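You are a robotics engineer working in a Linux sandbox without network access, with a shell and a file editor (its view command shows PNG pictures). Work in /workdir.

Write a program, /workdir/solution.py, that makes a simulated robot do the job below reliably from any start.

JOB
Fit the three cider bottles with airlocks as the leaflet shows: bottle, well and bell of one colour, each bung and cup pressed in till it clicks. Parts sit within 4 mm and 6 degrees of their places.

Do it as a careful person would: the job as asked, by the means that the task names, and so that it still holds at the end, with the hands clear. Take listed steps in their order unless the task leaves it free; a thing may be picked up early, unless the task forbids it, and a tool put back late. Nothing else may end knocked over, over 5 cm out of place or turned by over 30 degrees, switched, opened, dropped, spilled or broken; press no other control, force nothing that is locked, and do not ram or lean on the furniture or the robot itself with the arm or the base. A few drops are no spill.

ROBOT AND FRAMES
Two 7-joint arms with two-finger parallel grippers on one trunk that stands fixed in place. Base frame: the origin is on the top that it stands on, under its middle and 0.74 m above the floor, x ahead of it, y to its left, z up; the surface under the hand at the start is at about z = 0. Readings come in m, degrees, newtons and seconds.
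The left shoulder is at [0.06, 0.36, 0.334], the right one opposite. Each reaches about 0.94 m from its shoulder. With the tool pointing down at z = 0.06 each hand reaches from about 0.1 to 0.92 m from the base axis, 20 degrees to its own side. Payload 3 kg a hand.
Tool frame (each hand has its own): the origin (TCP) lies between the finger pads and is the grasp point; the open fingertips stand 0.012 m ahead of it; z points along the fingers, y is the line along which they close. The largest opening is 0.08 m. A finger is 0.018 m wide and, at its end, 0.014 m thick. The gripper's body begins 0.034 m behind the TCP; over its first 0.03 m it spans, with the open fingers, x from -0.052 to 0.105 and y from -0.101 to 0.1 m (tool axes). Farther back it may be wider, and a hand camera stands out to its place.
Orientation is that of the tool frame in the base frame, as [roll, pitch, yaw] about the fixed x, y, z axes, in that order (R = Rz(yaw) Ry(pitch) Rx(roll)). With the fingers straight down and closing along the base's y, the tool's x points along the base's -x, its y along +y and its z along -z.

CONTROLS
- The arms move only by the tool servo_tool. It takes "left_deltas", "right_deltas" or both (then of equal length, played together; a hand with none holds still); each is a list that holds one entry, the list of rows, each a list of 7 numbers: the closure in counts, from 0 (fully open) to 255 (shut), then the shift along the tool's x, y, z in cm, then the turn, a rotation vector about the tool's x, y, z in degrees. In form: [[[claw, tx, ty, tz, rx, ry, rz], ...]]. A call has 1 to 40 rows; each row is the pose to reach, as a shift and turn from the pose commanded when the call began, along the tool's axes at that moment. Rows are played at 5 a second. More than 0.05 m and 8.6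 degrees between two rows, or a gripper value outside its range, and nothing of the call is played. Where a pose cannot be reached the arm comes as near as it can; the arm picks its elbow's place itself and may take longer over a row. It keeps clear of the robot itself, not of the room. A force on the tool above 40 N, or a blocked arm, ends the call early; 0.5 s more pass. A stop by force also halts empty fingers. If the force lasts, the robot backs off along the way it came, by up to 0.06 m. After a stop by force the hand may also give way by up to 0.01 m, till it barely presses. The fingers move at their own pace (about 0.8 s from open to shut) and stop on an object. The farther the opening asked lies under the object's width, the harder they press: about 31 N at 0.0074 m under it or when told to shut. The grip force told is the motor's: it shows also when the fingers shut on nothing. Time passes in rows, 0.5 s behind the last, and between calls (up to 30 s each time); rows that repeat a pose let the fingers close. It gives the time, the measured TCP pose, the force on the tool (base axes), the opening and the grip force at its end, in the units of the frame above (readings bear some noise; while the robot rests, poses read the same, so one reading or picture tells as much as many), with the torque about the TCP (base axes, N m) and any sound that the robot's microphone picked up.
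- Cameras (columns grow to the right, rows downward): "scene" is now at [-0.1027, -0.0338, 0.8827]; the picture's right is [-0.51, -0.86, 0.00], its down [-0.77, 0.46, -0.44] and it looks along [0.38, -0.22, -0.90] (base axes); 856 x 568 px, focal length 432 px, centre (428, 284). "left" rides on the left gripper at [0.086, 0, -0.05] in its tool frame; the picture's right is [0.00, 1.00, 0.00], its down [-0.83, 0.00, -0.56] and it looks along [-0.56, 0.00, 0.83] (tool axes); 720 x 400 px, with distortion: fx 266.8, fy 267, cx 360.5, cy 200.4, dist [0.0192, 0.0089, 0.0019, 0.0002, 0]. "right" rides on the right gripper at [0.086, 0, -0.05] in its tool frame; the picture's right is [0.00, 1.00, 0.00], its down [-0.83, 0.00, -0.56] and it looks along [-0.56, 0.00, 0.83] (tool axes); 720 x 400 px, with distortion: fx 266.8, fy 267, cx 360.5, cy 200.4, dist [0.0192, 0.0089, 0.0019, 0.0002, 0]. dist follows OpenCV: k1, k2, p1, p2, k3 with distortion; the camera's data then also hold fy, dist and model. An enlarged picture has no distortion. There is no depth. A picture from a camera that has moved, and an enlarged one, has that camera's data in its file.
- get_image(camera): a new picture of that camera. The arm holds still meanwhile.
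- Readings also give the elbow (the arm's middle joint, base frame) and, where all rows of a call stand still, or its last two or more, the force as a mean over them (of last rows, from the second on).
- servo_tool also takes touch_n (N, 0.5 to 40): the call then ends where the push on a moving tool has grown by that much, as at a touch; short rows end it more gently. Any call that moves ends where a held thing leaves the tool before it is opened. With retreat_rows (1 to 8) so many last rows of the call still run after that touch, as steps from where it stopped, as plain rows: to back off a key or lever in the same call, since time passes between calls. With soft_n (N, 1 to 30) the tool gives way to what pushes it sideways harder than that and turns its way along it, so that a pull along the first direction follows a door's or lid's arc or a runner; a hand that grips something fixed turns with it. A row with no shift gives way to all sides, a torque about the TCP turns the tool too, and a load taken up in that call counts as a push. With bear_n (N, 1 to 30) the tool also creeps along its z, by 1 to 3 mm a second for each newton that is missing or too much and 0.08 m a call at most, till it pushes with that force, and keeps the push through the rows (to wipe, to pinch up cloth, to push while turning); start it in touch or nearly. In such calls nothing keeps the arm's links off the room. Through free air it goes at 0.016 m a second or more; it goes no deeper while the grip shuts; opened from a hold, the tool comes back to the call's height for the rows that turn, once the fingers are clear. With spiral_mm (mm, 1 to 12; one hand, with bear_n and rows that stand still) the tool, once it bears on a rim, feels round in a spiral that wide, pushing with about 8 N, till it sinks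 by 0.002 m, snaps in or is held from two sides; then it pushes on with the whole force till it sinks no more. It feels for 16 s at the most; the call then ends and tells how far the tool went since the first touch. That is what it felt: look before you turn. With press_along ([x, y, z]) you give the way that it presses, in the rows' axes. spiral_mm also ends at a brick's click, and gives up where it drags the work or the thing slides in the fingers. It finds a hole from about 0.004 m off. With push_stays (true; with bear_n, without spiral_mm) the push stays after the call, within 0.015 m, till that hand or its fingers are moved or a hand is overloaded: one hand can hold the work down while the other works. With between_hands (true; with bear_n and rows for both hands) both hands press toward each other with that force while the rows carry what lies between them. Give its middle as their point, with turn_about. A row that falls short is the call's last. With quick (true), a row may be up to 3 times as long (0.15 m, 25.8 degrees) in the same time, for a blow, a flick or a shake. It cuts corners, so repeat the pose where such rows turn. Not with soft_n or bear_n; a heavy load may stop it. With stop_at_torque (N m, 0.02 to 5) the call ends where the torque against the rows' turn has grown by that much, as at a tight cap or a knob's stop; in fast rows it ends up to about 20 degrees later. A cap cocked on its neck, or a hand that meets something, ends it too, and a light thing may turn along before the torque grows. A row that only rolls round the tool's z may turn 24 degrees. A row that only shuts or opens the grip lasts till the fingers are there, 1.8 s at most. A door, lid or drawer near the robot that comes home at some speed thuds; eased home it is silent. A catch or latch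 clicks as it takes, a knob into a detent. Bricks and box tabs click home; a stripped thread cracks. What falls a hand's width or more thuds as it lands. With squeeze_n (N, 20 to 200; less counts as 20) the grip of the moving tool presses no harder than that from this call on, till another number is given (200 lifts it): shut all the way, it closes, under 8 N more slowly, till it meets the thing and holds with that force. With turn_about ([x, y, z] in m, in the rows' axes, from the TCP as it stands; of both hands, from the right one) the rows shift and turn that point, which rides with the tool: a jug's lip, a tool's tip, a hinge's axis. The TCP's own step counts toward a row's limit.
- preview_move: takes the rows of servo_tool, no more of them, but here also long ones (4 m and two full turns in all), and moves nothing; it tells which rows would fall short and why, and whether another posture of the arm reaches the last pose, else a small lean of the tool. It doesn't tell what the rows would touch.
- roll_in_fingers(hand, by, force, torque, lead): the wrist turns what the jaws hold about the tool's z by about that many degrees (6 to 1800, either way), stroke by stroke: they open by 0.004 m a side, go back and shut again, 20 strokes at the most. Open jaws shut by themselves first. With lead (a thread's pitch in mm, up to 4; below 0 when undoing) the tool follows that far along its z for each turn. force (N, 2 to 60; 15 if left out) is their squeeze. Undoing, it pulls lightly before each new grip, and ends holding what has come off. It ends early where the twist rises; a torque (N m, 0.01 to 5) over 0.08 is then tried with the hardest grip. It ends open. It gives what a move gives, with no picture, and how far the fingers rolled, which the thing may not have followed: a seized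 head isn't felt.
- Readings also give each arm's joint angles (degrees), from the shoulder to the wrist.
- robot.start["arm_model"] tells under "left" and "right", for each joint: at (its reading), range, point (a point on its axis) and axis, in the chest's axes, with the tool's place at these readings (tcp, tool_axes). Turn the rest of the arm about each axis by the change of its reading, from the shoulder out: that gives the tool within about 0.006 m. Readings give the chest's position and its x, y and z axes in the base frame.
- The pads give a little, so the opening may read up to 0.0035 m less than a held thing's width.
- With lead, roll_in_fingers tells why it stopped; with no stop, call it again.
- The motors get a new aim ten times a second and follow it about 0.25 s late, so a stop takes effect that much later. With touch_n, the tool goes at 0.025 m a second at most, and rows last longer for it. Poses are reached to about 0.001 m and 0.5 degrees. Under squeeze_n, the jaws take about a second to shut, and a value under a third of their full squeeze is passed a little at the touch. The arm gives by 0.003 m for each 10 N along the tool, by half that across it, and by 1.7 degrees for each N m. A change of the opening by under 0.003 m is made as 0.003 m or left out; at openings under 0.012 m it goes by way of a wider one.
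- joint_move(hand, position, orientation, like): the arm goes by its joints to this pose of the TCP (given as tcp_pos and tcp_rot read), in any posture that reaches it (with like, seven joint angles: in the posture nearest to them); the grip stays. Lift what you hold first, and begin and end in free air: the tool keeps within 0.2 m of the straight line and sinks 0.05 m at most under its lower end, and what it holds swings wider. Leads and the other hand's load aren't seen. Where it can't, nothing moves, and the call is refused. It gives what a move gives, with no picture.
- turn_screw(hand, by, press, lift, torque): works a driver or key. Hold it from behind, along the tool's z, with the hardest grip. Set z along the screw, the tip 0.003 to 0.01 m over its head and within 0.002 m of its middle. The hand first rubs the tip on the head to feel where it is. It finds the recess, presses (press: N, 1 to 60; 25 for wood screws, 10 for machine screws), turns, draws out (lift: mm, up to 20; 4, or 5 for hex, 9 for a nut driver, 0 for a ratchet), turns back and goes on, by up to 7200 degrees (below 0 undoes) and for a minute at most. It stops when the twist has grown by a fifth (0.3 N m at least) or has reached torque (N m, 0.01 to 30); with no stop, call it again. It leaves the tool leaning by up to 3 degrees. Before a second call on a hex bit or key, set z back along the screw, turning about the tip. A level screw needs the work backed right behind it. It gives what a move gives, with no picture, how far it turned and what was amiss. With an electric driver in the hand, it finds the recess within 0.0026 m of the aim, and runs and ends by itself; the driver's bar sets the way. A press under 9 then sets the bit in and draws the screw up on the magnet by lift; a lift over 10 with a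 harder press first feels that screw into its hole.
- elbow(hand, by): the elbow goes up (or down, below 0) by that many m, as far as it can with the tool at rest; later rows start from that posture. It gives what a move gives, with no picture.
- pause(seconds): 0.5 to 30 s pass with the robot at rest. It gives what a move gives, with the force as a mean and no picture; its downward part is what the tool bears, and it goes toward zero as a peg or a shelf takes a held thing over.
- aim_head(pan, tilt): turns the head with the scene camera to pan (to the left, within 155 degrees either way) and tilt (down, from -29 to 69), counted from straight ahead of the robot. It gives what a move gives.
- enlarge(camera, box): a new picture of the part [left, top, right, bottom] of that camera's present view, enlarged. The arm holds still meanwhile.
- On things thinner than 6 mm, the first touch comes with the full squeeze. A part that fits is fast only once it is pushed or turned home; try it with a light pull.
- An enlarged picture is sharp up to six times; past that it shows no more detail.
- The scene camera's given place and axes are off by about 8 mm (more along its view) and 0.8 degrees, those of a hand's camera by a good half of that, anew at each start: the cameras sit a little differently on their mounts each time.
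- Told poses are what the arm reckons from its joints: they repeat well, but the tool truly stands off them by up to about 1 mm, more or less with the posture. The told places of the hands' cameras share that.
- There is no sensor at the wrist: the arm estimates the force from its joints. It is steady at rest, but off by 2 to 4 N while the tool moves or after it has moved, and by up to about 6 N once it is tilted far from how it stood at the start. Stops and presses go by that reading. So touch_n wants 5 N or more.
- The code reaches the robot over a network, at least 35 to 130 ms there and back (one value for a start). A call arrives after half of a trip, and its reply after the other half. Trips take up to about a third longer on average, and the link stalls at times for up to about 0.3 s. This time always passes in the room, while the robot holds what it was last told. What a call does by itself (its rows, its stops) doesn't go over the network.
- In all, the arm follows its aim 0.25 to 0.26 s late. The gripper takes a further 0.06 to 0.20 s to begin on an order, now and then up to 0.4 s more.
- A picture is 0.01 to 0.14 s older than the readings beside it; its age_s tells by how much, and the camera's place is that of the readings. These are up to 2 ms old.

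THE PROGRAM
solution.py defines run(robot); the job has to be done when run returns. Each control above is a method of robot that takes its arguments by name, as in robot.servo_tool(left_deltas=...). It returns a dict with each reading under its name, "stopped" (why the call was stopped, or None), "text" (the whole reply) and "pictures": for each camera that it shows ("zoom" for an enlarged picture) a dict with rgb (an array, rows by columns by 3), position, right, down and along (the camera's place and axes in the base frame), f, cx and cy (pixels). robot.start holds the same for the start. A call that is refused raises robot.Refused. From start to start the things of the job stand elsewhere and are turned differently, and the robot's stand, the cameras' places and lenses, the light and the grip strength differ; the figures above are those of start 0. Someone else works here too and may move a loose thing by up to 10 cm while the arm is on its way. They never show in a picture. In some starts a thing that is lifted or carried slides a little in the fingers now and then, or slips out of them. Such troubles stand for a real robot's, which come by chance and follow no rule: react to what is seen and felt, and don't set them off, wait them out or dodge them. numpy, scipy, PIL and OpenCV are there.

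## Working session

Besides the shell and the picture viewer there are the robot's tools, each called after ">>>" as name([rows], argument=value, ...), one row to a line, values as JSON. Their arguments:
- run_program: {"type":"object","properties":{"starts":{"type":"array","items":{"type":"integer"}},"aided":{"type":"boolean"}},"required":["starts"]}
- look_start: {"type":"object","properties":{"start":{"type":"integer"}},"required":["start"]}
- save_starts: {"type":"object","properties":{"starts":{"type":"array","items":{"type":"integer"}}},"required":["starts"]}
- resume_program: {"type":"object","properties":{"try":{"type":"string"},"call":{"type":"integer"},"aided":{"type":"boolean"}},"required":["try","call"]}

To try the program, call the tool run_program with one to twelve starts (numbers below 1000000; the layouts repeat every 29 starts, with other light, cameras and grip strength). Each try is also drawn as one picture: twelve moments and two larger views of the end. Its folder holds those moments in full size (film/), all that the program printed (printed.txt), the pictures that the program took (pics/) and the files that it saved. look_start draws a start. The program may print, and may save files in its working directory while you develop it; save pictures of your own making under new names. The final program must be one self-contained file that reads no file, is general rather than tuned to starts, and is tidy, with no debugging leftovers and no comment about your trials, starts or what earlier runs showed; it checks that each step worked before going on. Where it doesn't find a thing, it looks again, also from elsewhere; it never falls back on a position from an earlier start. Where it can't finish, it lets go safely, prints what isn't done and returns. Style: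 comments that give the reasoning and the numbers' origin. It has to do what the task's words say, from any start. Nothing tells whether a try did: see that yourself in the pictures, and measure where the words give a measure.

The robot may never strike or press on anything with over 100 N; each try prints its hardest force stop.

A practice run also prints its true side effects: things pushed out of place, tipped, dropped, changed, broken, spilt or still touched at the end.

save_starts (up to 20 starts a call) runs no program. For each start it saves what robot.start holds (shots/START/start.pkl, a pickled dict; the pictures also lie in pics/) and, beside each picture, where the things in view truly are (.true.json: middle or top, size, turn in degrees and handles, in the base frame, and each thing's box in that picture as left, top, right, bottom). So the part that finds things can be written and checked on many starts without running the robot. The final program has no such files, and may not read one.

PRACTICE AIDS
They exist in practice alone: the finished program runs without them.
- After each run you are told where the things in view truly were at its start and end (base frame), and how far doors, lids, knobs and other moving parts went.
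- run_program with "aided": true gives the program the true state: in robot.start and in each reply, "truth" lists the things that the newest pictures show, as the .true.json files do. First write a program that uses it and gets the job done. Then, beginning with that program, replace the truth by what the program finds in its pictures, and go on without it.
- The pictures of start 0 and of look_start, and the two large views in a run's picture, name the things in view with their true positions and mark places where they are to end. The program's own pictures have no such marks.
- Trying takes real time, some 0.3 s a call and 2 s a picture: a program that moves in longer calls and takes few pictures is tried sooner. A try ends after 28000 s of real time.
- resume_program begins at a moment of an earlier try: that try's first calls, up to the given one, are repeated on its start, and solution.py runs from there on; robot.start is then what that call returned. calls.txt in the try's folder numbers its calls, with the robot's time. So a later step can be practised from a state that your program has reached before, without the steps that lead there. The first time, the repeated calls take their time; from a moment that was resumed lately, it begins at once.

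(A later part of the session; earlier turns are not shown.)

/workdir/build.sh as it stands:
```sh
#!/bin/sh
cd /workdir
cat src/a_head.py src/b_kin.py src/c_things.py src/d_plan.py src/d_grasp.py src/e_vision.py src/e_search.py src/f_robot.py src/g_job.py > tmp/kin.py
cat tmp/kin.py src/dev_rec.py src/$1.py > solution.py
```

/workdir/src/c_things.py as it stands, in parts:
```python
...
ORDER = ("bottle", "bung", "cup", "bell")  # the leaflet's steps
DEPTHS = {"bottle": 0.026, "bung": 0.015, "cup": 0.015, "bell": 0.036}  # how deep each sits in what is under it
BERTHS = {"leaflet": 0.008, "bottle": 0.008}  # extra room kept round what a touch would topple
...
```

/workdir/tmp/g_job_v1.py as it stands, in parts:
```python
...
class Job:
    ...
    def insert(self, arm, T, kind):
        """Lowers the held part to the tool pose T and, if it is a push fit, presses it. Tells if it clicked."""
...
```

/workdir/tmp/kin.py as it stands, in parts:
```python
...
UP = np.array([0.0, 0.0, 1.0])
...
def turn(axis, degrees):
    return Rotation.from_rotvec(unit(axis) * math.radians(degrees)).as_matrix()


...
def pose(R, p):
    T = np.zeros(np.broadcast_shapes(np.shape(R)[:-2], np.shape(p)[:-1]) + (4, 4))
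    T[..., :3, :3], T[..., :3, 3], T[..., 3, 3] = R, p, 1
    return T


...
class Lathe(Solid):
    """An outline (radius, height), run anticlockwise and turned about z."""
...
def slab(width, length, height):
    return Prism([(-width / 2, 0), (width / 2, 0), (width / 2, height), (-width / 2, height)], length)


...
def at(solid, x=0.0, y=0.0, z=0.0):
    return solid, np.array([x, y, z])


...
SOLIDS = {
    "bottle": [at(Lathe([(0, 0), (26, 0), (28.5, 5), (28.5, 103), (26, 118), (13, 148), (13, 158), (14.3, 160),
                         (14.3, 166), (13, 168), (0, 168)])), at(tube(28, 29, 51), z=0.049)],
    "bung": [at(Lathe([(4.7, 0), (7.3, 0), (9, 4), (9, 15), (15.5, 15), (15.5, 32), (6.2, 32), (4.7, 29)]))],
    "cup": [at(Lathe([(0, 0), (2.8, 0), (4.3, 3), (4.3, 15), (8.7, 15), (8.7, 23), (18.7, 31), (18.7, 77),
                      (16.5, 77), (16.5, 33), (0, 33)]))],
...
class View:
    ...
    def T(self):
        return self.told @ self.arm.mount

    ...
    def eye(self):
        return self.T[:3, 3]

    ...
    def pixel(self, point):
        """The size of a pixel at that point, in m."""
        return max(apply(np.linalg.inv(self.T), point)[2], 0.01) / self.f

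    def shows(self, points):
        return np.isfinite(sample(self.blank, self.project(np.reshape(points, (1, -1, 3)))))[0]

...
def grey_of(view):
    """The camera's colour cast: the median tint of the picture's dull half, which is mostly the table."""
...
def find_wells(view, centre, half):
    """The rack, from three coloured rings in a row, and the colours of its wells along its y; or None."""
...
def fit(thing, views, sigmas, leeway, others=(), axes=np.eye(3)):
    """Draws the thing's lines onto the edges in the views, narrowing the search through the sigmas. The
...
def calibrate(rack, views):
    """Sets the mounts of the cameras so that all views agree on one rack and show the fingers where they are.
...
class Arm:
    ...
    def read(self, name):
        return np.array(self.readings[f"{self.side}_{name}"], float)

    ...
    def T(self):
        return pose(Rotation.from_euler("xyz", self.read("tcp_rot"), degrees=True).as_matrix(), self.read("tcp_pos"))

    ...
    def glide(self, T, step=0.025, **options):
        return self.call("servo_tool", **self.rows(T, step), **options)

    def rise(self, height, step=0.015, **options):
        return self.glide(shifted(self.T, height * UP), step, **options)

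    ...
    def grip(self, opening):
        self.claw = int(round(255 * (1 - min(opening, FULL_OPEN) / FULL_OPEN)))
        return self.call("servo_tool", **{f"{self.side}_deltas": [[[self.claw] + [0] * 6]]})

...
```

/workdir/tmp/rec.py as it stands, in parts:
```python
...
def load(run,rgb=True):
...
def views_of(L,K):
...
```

>>> resume_program(try="021_start150", call=76)

```text
start 150: the program ran to its end; ended at 198 s after 75 calls; force stops 0; side effects: none; picture: runs/024_start150/film.png
truly, at the start (base frame, m): green cider bottle middle [0.165, 0.045, 0.084], turned 23.0 degrees; green airlock bell middle [0.432, -0.464, 0.028], turned 89.0 degrees; yellow cider bottle middle [0.409, 0.005, 0.084], turned 179.0 degrees; yellow airlock bell middle [0.294, -0.513, 0.043], turned -7.0 degrees; red cider bottle middle [0.429, 0.134, 0.084], turned 31.0 degrees; red airlock bell middle [0.466, -0.668, 0.043], turned -38.0 degrees; rubber bung middle [0.35, -0.365, 0.013], turned 71.0 degrees; rubber bung middle [0.257, -0.245, 0.032], turned 41.0 degrees; airlock cup middle [0.461, -0.54, 0.034], turned 63.0 degrees; rubber bung middle [0.43, -0.366, 0.016], turned 166.0 degrees; leaflet middle [0.62, -0.197, 0.133], turned -80.0 degrees; airlock board middle [0.357, -0.605, 0.016], turned -84.0 degrees
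truly, at the end (base frame, m): green cider bottle middle [0.165, 0.045, 0.084], turned 23.0 degrees; green airlock bell middle [0.432, -0.464, 0.028], turned 89.0 degrees; yellow cider bottle middle [0.409, 0.005, 0.084], turned 179.0 degrees; yellow airlock bell middle [0.294, -0.513, 0.043], turned -7.0 degrees; red cider bottle middle [0.429, 0.134, 0.084], turned 31.0 degrees; red airlock bell middle [0.466, -0.668, 0.043], turned -38.0 degrees; rubber bung middle [0.35, -0.365, 0.013], turned 71.0 degrees; airlock cup middle [0.152, -0.634, 0.019], turned 125.0 degrees; rubber bung middle [0.257, -0.245, 0.032], turned 41.0 degrees; airlock cup middle [0.461, -0.54, 0.034], turned 63.0 degrees; rubber bung middle [0.43, -0.366, 0.016], turned 166.0 degrees; airlock cup middle [0.173, -0.455, 0.019], turned -100.0 degrees; leaflet middle [0.62, -0.197, 0.133], turned -80.0 degrees
15.9 18.5 [-0.6, 3.1, 0.9]
18.8 42.6 [-0.6, 1.2, -0.2]
21.7 45.9 [-1.1, 1.2, 0.2]
23.0 46.1 [-1.2, 1.2, 0.0]
25.0 46.2 [0.3, 2.0, -0.3]
27.3 45.9 [-0.8, 1.3, -0.4]
43.7 46.2 [-1.1, 1.2, -0.1]
44.8 46.0 [-0.6, 2.0, 0.4]
46.9 16.1 [-0.1, 1.8, -0.3]
48.8 16.0 [0.2, 1.4, -0.2]
50.6 16.2 [-2.1, 2.1, -0.2]
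-17.9 23.7 [-0.4, 1.4, -0.5]
-20.1 43.6 [0.2, 2.6, 1.0]
-23.2 45.9 [-0.6, 1.9, -0.6]
-24.7 45.9 [-1.3, 1.7, 0.4]
-45.2 46.1 [-0.3, 2.4, 1.0]
-46.6 16.1 [-0.3, 1.4, 0.5]
-48.6 16.0 [-1.2, 1.6, 1.1]
```

```bash
cd /workdir
ls runs/024_start150/pics | tail -3; cat tmp/rec.py; sed -n 1,270p src/e_vision.py
```

```text
178_zoom.json
178_zoom.png
import pickle,glob,cv2,numpy as np
def load(run,rgb=True):
    L=[]; f=open(run+'/log.pkl','rb')
    while True:
        try: L.append(pickle.load(f))
        except Exception: break
    if rgb:
        import os
        files=sorted(glob.glob(run+'/pics/*.png'),key=lambda f:int(os.path.basename(f).split('_')[0]))[3:]
        for n,(name,k,r) in enumerate(L):
            if isinstance(r,dict):
                for c,p in r['pictures'].items():
                    fn=f'{run}/pics/000_{c}.png' if n==0 else files.pop(0) if files else ''
                    p['file']=fn; im=cv2.imread(fn) if fn else None
                    p['rgb']=None if im is None else np.ascontiguousarray(im[:,:,::-1])
    return L
def views_of(L,K):
    R=dict(L[0][2]); arms={s:K.Arm(None,s,R) for s in K.SIDES}; V=[]
    for n,(name,k,r) in enumerate(L):
        if not isinstance(r,dict): continue
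        if name=='enlarge':
            a=arms[k['camera']]
            v=K.View(r['pictures']['zoom'],a,np.concatenate([K.body_balls(b.side,b.q,b.hand) for b in arms.values()]+[K.POST.balls])); v.n=n; v.truth=r.get('truth'); v.box=k['box']; v.tool=a.T; V.append(v)
        elif name!='get_image': R.update(r)
    return arms,V

def draw(K,view,things,scale=1.0,crop=None,col=(0,255,255),hide=True):
    im=np.ascontiguousarray((np.clip(view.rgb,0,1)*255).astype(np.uint8)[:,:,::-1]); o=np.zeros(2)
    if crop is not None:
        c,r=crop; uv=view.project(np.array([c]))[0]; h=r/view.pixel(c); o=uv-h; scale=scale/(2*h)
        im=cv2.warpAffine(im,np.array([[scale,0,-o[0]*scale],[0,scale,-o[1]*scale]]),(int(2*h*scale+.5),)*2,flags=cv2.INTER_CUBIC)
    elif scale!=1: im=cv2.resize(im,None,fx=scale,fy=scale,interpolation=cv2.INTER_CUBIC); o=-np.ones(2)*(scale-1)/2/scale
    for t in things:
        c=K.Contour(t,view)
        if not len(c.points): continue
        for p in (view.project(K.apply(t.T,c.points))-o)*scale:
            cv2.circle(im,(int(p[0]*8),int(p[1]*8)),8,col,-1,cv2.LINE_AA,3)
    return im
RUNS=['016_start116','018_start117','017_start118','017_start119','018_start120','016_start121','018_start122','018_start124','018_start126','018_start128','018_start132','018_start139','018_start140','018_start142','018_start143','018_start144']
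def truths(L):
    T={}
    for n,k,r in L:
        if isinstance(r,dict):
            for t in r.get('truth') or []:
                T[(t['name'],tuple(np.round(t.get('middle',t.get('centre',[0])),2)))]=t
    return list(T.values())
def calibrated(run,K):
    import os,pickle
    L=load('/workdir/runs/'+run); arms,V=views_of(L,K); fn=f'/workdir/tmp/cal_{run}.pkl'
    for a in arms.values(): a.grey=K.grey_of([v for v in V if v.arm is a][0])
    if os.path.exists(fn):
        T,m=pickle.load(open(fn,'rb')); rack=K.Thing('rack',T)
        for s in arms: arms[s].mount=m[s]
    else:
        rack,cols=K.find_wells(V[0],[0.3,0],(0.25,0.6)); rack=K.calibrate(rack,V[:17])
        pickle.dump((rack.T,{s:a.mount for s,a in arms.items()}),open(fn,'wb'))
    return L,arms,V,rack
# ---------------------------------------------------------------- pictures
# Hue and its tolerance in degrees, once the grey table is made neutral. The woods lie between bung and yellow.
HUES = {"green": (112, 28), "yellow": (49, 9), "red": (358, 10), "bung": (10, 9), "board": (23, 9),
        "yellow label": (44, 10), "vivid": (0, 400)}


def ramp(value, low, high):
    return np.clip((value - low) / (high - low), 0, 1)


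def lightness(value):
    """A scale on which a step is about as large in shade as in sun, where the picture nears white."""
    return 0.6 * np.log((value + 0.08) / (1.2 - np.minimum(value, 1.05)))


def sample(image, uv):
    """The image at the places uv (rows, columns, 2); NaN outside it."""
    uv = np.clip(uv, -1e4, 1e4).astype(np.float32)
    return cv2.remap(image, uv, None, cv2.INTER_LINEAR, borderMode=cv2.BORDER_CONSTANT, borderValue=[np.nan] * 4)


class View:
    """A hand camera's picture, with the robot's own body (spheres) blanked out."""

    def __init__(self, picture, arm, body):
        self.arm, self.tool, self.opening, self.f = arm, arm.T, arm.opening, picture["f"]
        self.wide = self.f < 1.1 * FOCAL
        self.middle = np.array([picture["cx"], picture["cy"]]) - 0.5
        self.told = pose(np.stack([picture[k] for k in ("right", "down", "along")], 1), picture["position"])
        self.rgb = cv2.GaussianBlur(picture["rgb"].astype(np.float32) / 255, (0, 0), 0.7)
        self.blank = np.zeros(self.rgb.shape[:2], np.float32)
        angles = np.linspace(0, 2 * np.pi, 16, endpoint=False)[:, None]
        for *centre, radius in body:
            if apply(np.linalg.inv(self.T), centre)[2] > radius + 0.01:
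                u, v = across(unit(centre - self.eye))
                rim = self.project(centre + (radius + 0.0015) * (u * np.cos(angles) + v * np.sin(angles)))
                cv2.fillConvexPoly(self.blank, np.rint(np.clip(rim, -2e4, 2e4)).astype(np.int32), math.nan)
        # Edges are looked for in lightness and in two opposed colours.
        r, g, b = np.moveaxis(np.log(self.rgb + 0.08), -1, 0)
        self.tones = np.stack([lightness(self.rgb.mean(-1)), r - g, (r + g) / 2 - b], -1) + self.blank[..., None]

    @property
    def T(self):
        return self.told @ self.arm.mount

    @property
    def eye(self):
        return self.T[:3, 3]

    def project(self, points, T=None):
        p = apply(np.linalg.inv(self.T if T is None else T), points)
        return self.middle + self.f * p[..., :2] / np.maximum(p[..., 2:], 1e-4)

    def pixel(self, point):
        """The size of a pixel at that point, in m."""
        return max(apply(np.linalg.inv(self.T), point)[2], 0.01) / self.f

    def shows(self, points):
        return np.isfinite(sample(self.blank, self.project(np.reshape(points, (1, -1, 3)))))[0]

    def likeness(self, name, points, hiders=()):
        """How much the picture has the named colour at the points (rows, columns, 3). It is NaN where they
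        are unseen or lie within the outline of one of the hiders."""
        uv, blank = self.project(points), self.blank.copy()
        for thing in hiders:
            corners = apply(thing.T, thing.edges(self.eye, 0.02)[0])
            corners = self.project(corners[(corners - self.eye) @ self.T[:3, 2] > 0.02])
            if len(corners) > 2:
                hull = cv2.convexHull(np.rint(np.clip(corners, -2e4, 2e4)).astype(np.int32))
                cv2.fillConvexPoly(blank, hull, math.nan)
                cv2.polylines(blank, [hull], True, math.nan, 1 + int(min(0.005 / self.pixel(thing.centre), 20)))
        rgb = sample(self.rgb, uv) / self.arm.grey + sample(blank, uv)[..., None]
        if name == "white":
            return lightness(rgb.min(-1))
        hue, saturation, value = np.moveaxis(cv2.cvtColor(np.nan_to_num(rgb), cv2.COLOR_RGB2HSV), -1, 0)
        off = np.abs((hue - HUES[name][0] + 180) % 360 - 180) / HUES[name][1]
        return ramp(off, 1.5, 0.5) * ramp(saturation * value / (value + 0.03), 0.18, 0.36) + 0 * rgb[..., 0]


def grid(centre, half, cell):
    """A level grid of points (rows along y, columns along x) about the centre."""
    x, y = (np.arange(-round(h / cell), round(h / cell) + 1) * cell for h in np.broadcast_to(half, 2))
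    return centre + np.stack([*np.meshgrid(x, y), np.zeros((len(y), len(x)))], -1)


def mean_seen(values):
    """The mean along the first axis of what is not NaN, else 0."""
    seen = np.isfinite(values)
    return np.where(seen, values, 0).sum(0) / np.maximum(seen.sum(0), 1)


def peaks(score, apart, count, least):
    """Indices of the highest places of a map that lie that many cells apart."""
    score, found = score.copy(), []
    while len(found) < count and score.max() > least:
        row, column = np.unravel_index(score.argmax(), score.shape)
        found.append((row, column))
        cv2.circle(score, (int(column), int(row)), int(apart), -9.0, -1)
    return found


def grey_of(view):
    """The camera's colour cast: the median tint of the picture's dull half, which is mostly the table."""
    rgb = sample(view.rgb + view.blank[..., None], view.project(grid([0.3, view.eye[1], 0], (0.25, 0.4), 0.01)))
    rgb = rgb[np.isfinite(rgb).all(-1)]
    saturation = 1 - rgb.min(1) / (rgb.max(1) + 0.01)
    tint = np.median((rgb / (rgb.mean(1, keepdims=True) + 1e-3))[saturation <= np.median(saturation)], 0)
    return tint.astype(np.float32)


def find_wells(view, centre, half):
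    """The rack, from three coloured rings in a row, and the colours of its wells along its y; or None."""
    cell = 0.002
    points = grid([*centre[:2], RACK_TOP + WELL.box[1, 2]], half, cell)
    radius = np.linalg.norm(grid(np.zeros(3), 0.056, cell), axis=-1)
    ring, outside, inside = abs(radius - 0.035) < 0.004, abs(radius - 0.05) < 0.005, radius < 0.024
    kernel = ring / ring.sum() - 0.5 * outside / outside.sum() - 0.5 * inside / inside.sum()
    rings = []
    for colour in COLOURS:
        score = cv2.filter2D(np.nan_to_num(view.likeness(colour, points)), -1, kernel.astype(np.float32))
        rings.append([(score[at], points[at], colour) for at in peaks(score, 0.03 / cell, 5, 0.15)])
    best = None
    for three in itertools.product(*rings):
        for a, b, c in itertools.permutations(three):
            way = unit(c[1] - a[1])
            middle = (a[1] + b[1] + c[1]) / 3
            error = max(np.linalg.norm(middle + k * WELL_PITCH * way - r[1]) for k, r in zip((-1, 0, 1), (a, b, c)))
            score = a[0] + b[0] + c[0] - error / 0.02
            if error < 0.012 and way[1] >= 0 and (best is None or score > best[0]):
                T = pose(np.stack([np.cross(way, UP), way, UP], 1), middle * [1, 1, 0])
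                best = score, Thing("rack", T), (a[2], b[2], c[2])
    return best and best[1:]



# ---------------------------------------------------------------- fitting shapes to pictures
class Contour:
    """The lines of a thing that one view can show, as points and tangents in the thing's axes."""

    def __init__(self, thing, view, others=()):
        self.view = view
        points, tangents = thing.edges(view.eye, max(4 * view.pixel(thing.centre), thing.radius / 14))
        seen = view.shows(apply(thing.T, points))
        for hider in (thing, *others):
            seen[seen] = ~hider.hides(apply(thing.T, points[seen]), view.eye)
        self.points, self.tangents = points[seen], tangents[seen]

    def match(self, T, sigma):
        """Looks for edges square to each line with the thing at T, within about sigma (m). Returns the points,
        the directions in which moving them closes the gap, the gaps (m) and how sure each is (0 to 1)."""
        view, camera = self.view, self.view.T
        points = apply(T, self.points)
        uv = view.project(points)
        along = unit(view.project(apply(T, self.points + 0.0005 * self.tangents)) - uv)
        normal = along @ [[0, 1], [-1, 0]]
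        depth = (points - camera[:3, 3]) @ camera[:3, 2]
        pixel = depth[:, None] / view.f
        step = np.maximum(pixel, sigma / 3)
        places = uv[:, None] + (np.arange(-10, 11) * step / pixel)[..., None] * normal[:, None]
        a, b, c = (sample(view.tones, places + k * (step / pixel * along)[:, None]) for k in (-1, 0, 1))
        profile = (a + b + c) / 3
        strength = np.linalg.norm(np.nan_to_num(profile[:, 2:] - profile[:, :-2]), axis=-1)
        before, here, after = strength[:, :-2], strength[:, 1:-1], strength[:, 2:]
        peak = (here > before) & (here >= after) & (before > 0) & (after > 0)
        gaps = (np.arange(-8, 9) + 0.5 * (after - before) / np.maximum(2 * here - before - after, 1e-6)) * step
        # An edge that crosses the line, rather than running along it, does not count.
        here = np.maximum(here - np.linalg.norm(np.nan_to_num(a - c)[:, 2:-2], axis=-1), 0)
        # The picture's grain makes steps of about 0.03, the outline of a cup on the table about 0.2.
        belief = peak * here ** 2 / (here ** 2 + 0.12 ** 2) * np.exp(-0.5 * (gaps / np.maximum(sigma, pixel)) ** 2)
        total = belief.sum(1)
        gap = (belief * np.where(peak, gaps, 0)).sum(1) / (total + 1e-9)
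        direction = np.c_[normal, -(normal * (uv - view.middle)).sum(1) / view.f] @ camera[:3, :3].T
        return points, direction, gap, total / (total + 0.2)


def nudged(T, change, about):
    """The pose T shifted by change[:3] and turned by the rotation vector change[3:] about a point."""
    R = Rotation.from_rotvec(change[3:]).as_matrix()
    return pose(R, about + change[:3] - R @ about) @ T


def fit(thing, views, sigmas, leeway, others=(), axes=np.eye(3)):
    """Draws the thing's lines onto the edges in the views, narrowing the search through the sigmas. The
    leeway is how far it may well be off, along and about the axes (m, degrees). The others may hide parts of it.
    Returns the thing and the share of its lines that the pictures bear out."""
    axes = np.kron(np.eye(2), axes)
    stiffness = axes / np.r_[leeway[:3], np.radians(leeway[3:])] ** 2 @ axes.T
    moved, support = np.zeros(6), 0.0
    for sigma in sigmas:
        contours = [Contour(thing, view, others) for view in views]
        contours = [c for c in contours if len(c.points) > 8]
        for _ in range(3 if contours else 0):
            H, pull, sure = stiffness, -stiffness @ moved, []
            for contour in contours:
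                points, direction, gap, weight = contour.match(thing.T, sigma)
                J = np.c_[direction, np.cross(points - thing.centre, direction)]
                # Neighbouring points err alike, so a whole contour counts as some twenty readings.
                worth = weight * min(1.0, 20 / len(gap)) / (contour.view.pixel(thing.centre) ** 2 + sigma ** 2 / 4)
                H, pull = H + J.T * worth @ J, pull + J.T * worth @ gap
                sure.append(weight)
            change = np.linalg.solve(H, pull)
            thing, moved = thing.moved(nudged(thing.T, change, thing.centre)), moved + change
            support = np.concatenate(sure).mean()
    return thing, support


STANDING = (0.02, 0.02, 0.0005, 0.1, 0.1, 10)  # the leeway of a thing that stands flat on the table


# The seam between a black pad and its white finger, in tool axes with y counted from the pad's face.
SEAM = np.array(chain((0.0088, 0.0095, -0.004), (0.0088, 0.0095, 0.009), 10)
                + chain((0.0078, 0.0095, -0.005), (-0.0052, 0.0095, -0.005), 10))


def find_tcp(view):
    """Where the TCP lies in the camera's own axes, going by the seams of both fingers in a wide view."""
    light, offset = lightness(view.rgb.mean(-1)), np.zeros(3)
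    for step, count in ((0.001, 10), (0.0002, 6)):
        offsets = offset + step * np.array(list(itertools.product(range(-count, count + 1), repeat=3)))
        contrast = 0
        for finger, way in itertools.product((1, -1), (1, -1)):
            points = (SEAM + [0, view.opening / 2 + way * max(step, 0.0004), 0]) * [1, finger, 1]
            seen = sample(light, view.project(apply(view.tool, offsets[:, None] + points)))
            contrast = contrast + way * np.nan_to_num(seen).sum(1)
        offset = offsets[contrast.argmax()]
    return apply(np.linalg.inv(view.T) @ view.tool, offset)


def calibrate(rack, views):
    """Sets the mounts of the cameras so that all views agree on one rack and show the fingers where they are.
    Returns that rack."""
    sightings = []
    for view in views:
        found = find_wells(view, rack.centre, (0.09, 0.2))
        if found:
            seen, support = fit(found[0], [view], (0.003, 0.0015, 0.0007), (0.01, 0.01, 0.01, 1, 1, 3))
            contour = Contour(seen, view)
            points, direction, gap, weight = contour.match(seen.T, 0.0007)
            # Each edge found is a plane through the eye, which stays put in the camera's own axes.
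            scale = np.sqrt(weight * 40 / len(gap)) / view.pixel(seen.centre)
            if support > 0.35:
                sightings.append((view, contour.points, direction @ view.T[:3, :3], gap, scale))
    marks = [(view, find_tcp(view)) for view in views if view.wide]
    arms = list(dict.fromkeys(view.arm for view in views))
    # The task's figures: a mount is off by about 5 mm and half a degree, a told pose by up to 1 mm.
    mount_spread, pose_spread = np.repeat([0.003, 0.006], 3), np.repeat([0.0004, 0.001], 3)

    def unpack(x):
        x = x.reshape(-1, 6)
        mounts = {arm: nudged(np.eye(4), row * mount_spread, np.zeros(3)) for arm, row in zip(arms, x[1:])}
        return nudged(rack.T, x[0] * [0.03, 0.03, 0.003, 0.0005, 0.0005, 0.1], rack.centre), mounts, x[1 + len(arms):]

    def errors(x):
        T, mounts, slips = unpack(x)
        out = [x] + [(apply(np.linalg.inv(view.told @ mounts[view.arm]), view.tool[:3, 3]) - tcp) / 0.0003
                     for view, tcp in marks]
        for (view, points, direction, gap, scale), slip in zip(sightings, slips):
            camera = view.told @ mounts[view.arm] @ nudged(np.eye(4), slip * pose_spread, np.zeros(3))
            out.append(((apply(np.linalg.inv(camera) @ T, points) * direction).sum(1) - gap) * scale)
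        return np.concatenate(out)

    T, mounts, _ = unpack(least_squares(errors, np.zeros(6 * (1 + len(arms) + len(sightings)))).x)
    for arm, mount in mounts.items():
        arm.mount = mount
    return rack.moved(shifted(T, -T[2, 3] * UP))
```

```bash
cd /workdir; export OMP_NUM_THREADS=1 OPENBLAS_NUM_THREADS=1; cat > tmp/t34.py <<'E'
import sys; sys.path.insert(0,'tmp')
import kin as K, rec, numpy as np
from kin import *
np.set_printoptions(precision=1,suppress=True,linewidth=170)
data=[]
for run in ('018_start117','016_start121','018_start126','018_start140'):
    L=rec.load('/workdir/runs/'+run); arms,V=rec.views_of(L,K)
    for a in arms.values(): a.grey=K.grey_of([v for v in V if v.arm is a][0])
    data.append((arms,V[:17]))
for ro,h,rc,hc in ((38.5,26,34,21),(38.5,30,34,25),(37.5,30,34,25),(37,30,33.5,25),(38,28,34,23)):
    K.WELL=W=Lathe([(30.5,0),(ro,0),(ro,h),(rc,h),(30.5,hc)]); K.SOLIDS['rack']=[at(slab(110,320,16))]+[at(W,y=k*.1,z=.016) for k in(-1,0,1)]
    out=[]
    for arms,V in data:
        for a in arms.values(): a.mount=np.eye(4)
        rack,c=find_wells(V[0],[.3,0],(.25,.6)); rack=calibrate(rack,V); close=[v for v in V if v.pixel(rack.centre)<.0008 and v.shows(rack.centre)[0]]
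        r2,s=fit(rack,close,(.0007,),(.002,.002,.002,.1,.1,.1)); out.append('%.3f dz %.1f'%(s,r2.T[2,3]*1000))
    print(ro,h,rc,hc,out,flush=True)
E
python tmp/t34.py
```

```text
38.5 26 34 21 ['0.000 dz 0.0', '0.000 dz 0.0', '0.000 dz 0.0', '0.000 dz 0.0']
38.5 30 34 25 ['0.000 dz 0.0', '0.000 dz 0.0', '0.000 dz 0.0', '0.000 dz 0.0']
37.5 30 34 25 ['0.000 dz 0.0', '0.000 dz 0.0', '0.000 dz 0.0', '0.000 dz 0.0']
37 30 33.5 25 ['0.000 dz 0.0', '0.000 dz 0.0', '0.000 dz 0.0', '0.000 dz 0.0']
38 28 34 23 ['0.000 dz 0.0', '0.000 dz 0.0', '0.000 dz 0.0', '0.000 dz 0.0']
```

View /workdir/runs/024_start150/pics/178_zoom.png

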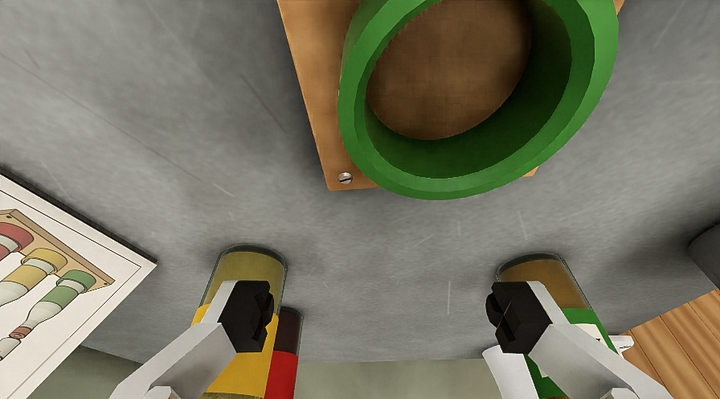

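```bash
cd /workdir; export OMP_NUM_THREADS=1 OPENBLAS_NUM_THREADS=1; sed -i 's/v.pixel(rack.centre)<.0008 and/v.pixel(rack.centre)<.0016 and/; s/(37,30,33.5,25),(38,28,34,23)/(38,28,34,23),(38.5,30,35,26),(38.5,32,34,27)/' tmp/t34.py; python tmp/t34.py
```

```text
38.5 26 34 21 ['0.668 dz 0.9', '0.679 dz 1.4', '0.663 dz 1.6', '0.688 dz 1.4']
38.5 30 34 25 ['0.677 dz -1.0', '0.686 dz -1.0', '0.663 dz -0.7', '0.685 dz -0.8']
37.5 30 34 25 ['0.687 dz -0.2', '0.702 dz -0.1', '0.670 dz 0.0', '0.689 dz 0.0']
38 28 34 23 ['0.689 dz 0.4', '0.704 dz 0.8', '0.676 dz 0.9', '0.701 dz 0.8']
38.5 30 35 26 ['0.628 dz -1.2', '0.639 dz -1.3', '0.618 dz -1.0', '0.632 dz -1.1']
38.5 32 34 27 ['0.665 dz -1.9', '0.673 dz -2.1', '0.649 dz -1.8', '0.672 dz -1.8']
```

```bash
cd /workdir; sed -i 's/^WELL = .*/WELL = Lathe([(30.5, 0), (37.5, 0), (37.5, 30), (34, 30), (30.5, 25)])/; s/DEPTHS = {"bottle": 0.026/DEPTHS = {"bottle": 0.03/' src/c_things.py; rm -f tmp/cal_*.pkl; cat > src/p11.py <<'E'


def run(robot):
    arm = Arm(robot, 'left', dict(robot.start)); arm.claw = 100
    R = turn(UP, -20) @ turn([0, 1, 0], 180)
    def to(x, y, z, R=R): arm.glide(pose(R, [x, y, z]), 0.015)
    def say(n): print(n, np.round(arm.T[:3, 3] * 1000, 1), arm.opening, arm.read('grip_force'), arm.force)
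    to(*arm.T[:2, 3], 0.09, arm.T[:3, :3]); b = [0.2565, -0.245]; to(*b, 0.09)
    for w in (0.0298, 0.029, 0.028, 0.027, 0.025):
        arm.grip(0.044); to(*b, 0.064); arm.rise(-0.008, 0.002, touch_n=6); say('touch')
        arm.rise(0.0003); arm.grip(w); say(f'grip {w}'); arm.rise(0.03, 0.01); say('up')
        reply = robot.get_image(camera='left'); print([t['centre'] for t in reply['truth'] if 'bung' in t['name']][:2])
        arm.rise(-0.0295, 0.01)
E
./build.sh p11
```

```text
(no output)
```

>>> resume_program(try="021_start150", call=76, aided=true)

```text
start 150: the program ran to its end; ended at 153 s after 42 calls; force stops 0; side effects: cider bung is still touched; picture: runs/025_start150/film.png
truly, at the start (base frame, m): green cider bottle middle [0.165, 0.045, 0.084], turned 23.0 degrees; green airlock bell middle [0.432, -0.464, 0.028], turned 89.0 degrees; yellow cider bottle middle [0.409, 0.005, 0.084], turned 179.0 degrees; yellow airlock bell middle [0.294, -0.513, 0.043], turned -7.0 degrees; red cider bottle middle [0.429, 0.134, 0.084], turned 31.0 degrees; red airlock bell middle [0.466, -0.668, 0.043], turned -38.0 degrees; rubber bung middle [0.35, -0.365, 0.013], turned 71.0 degrees; rubber bung middle [0.257, -0.245, 0.032], turned 41.0 degrees; airlock cup middle [0.461, -0.54, 0.034], turned 63.0 degrees; rubber bung middle [0.43, -0.366, 0.016], turned 166.0 degrees; leaflet middle [0.62, -0.197, 0.133], turned -80.0 degrees; airlock board middle [0.357, -0.605, 0.016], turned -84.0 degrees
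truly, at the end (base frame, m): green cider bottle middle [0.165, 0.045, 0.084], turned 23.0 degrees; green airlock bell middle [0.432, -0.464, 0.028], turned 89.0 degrees; yellow cider bottle middle [0.409, 0.005, 0.084], turned 179.0 degrees; yellow airlock bell middle [0.294, -0.513, 0.043], turned -7.0 degrees; red cider bottle middle [0.429, 0.134, 0.084], turned 31.0 degrees; red airlock bell middle [0.466, -0.668, 0.043], turned -38.0 degrees; rubber bung middle [0.35, -0.365, 0.013], turned 71.0 degrees; airlock cup middle [0.152, -0.634, 0.019], turned 125.0 degrees; rubber bung middle [0.257, -0.246, 0.032], turned 47.0 degrees; airlock cup middle [0.461, -0.54, 0.034], turned 63.0 degrees; rubber bung middle [0.43, -0.366, 0.016], turned 166.0 degrees; airlock cup middle [0.173, -0.455, 0.019], turned -100.0 degrees; leaflet middle [0.62, -0.197, 0.133], turned -80.0 degrees; airlock board middle [0.357, -0.605, 0.016], turned -84.0 degrees
touch [ 256.5 -244.6   58.5] 0.044 0.8 [-0.4  3.1  5. ]
grip 0.0298 [ 256.7 -244.8   58.5] 0.0304 0.7 [-0.2  2.6  4.3]
up [ 256.4 -244.4   86.2] 0.0304 0.1 [-0.9  1.1  0.3]
[[0.35, -0.365, 0.013], [0.257, -0.245, 0.032]]
touch [ 255.9 -244.2   58.7] 0.044 0.1 [-1.4  1.7  0.2]
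grip 0.029 [ 255.9 -244.2   58.7] 0.0276 4.4 [-1.1  2.4 -0.6]
up [ 255.9 -244.1   88.3] 0.0276 4.6 [-0.1  1.9 -1.9]
[[0.35, -0.365, 0.013], [0.257, -0.245, 0.062]]
touch [ 256.6 -245.7   58.8] 0.0436 0.0 [-1.   2.5 -0.1]
grip 0.028 [ 256.6 -245.7   58.8] 0.0284 2.5 [-1.4  2.6  0.5]
up [ 256.8 -244.6   88.6] 0.0284 2.8 [ 0.4  1.6 -0.7]
[[0.35, -0.365, 0.013], [0.257, -0.245, 0.062]]
touch [ 255.9 -244.8   58.7] 0.0444 0.1 [-0.6  2.2  0.2]
grip 0.027 [ 256.  -244.9   59. ] 0.0228 19.8 [-0.4  1.5 -0.2]
up [ 255.9 -244.7   88.3] 0.0264 0.0 [-0.1  1.2 -0.6]
[[0.35, -0.365, 0.013], [0.256, -0.247, 0.032]]
touch [ 256.3 -245.4   58.8] 0.0436 0.0 [-0.3  3.6  3.8]
grip 0.025 [ 256.3 -245.9   58.8] 0.0272 5.3 [-1.9  1.9  3.7]
up [ 256.8 -245.    86.1] 0.0268 5.6 [-0.7  1.3  0. ]
[[0.35, -0.365, 0.013], [0.257, -0.245, 0.06]]
```

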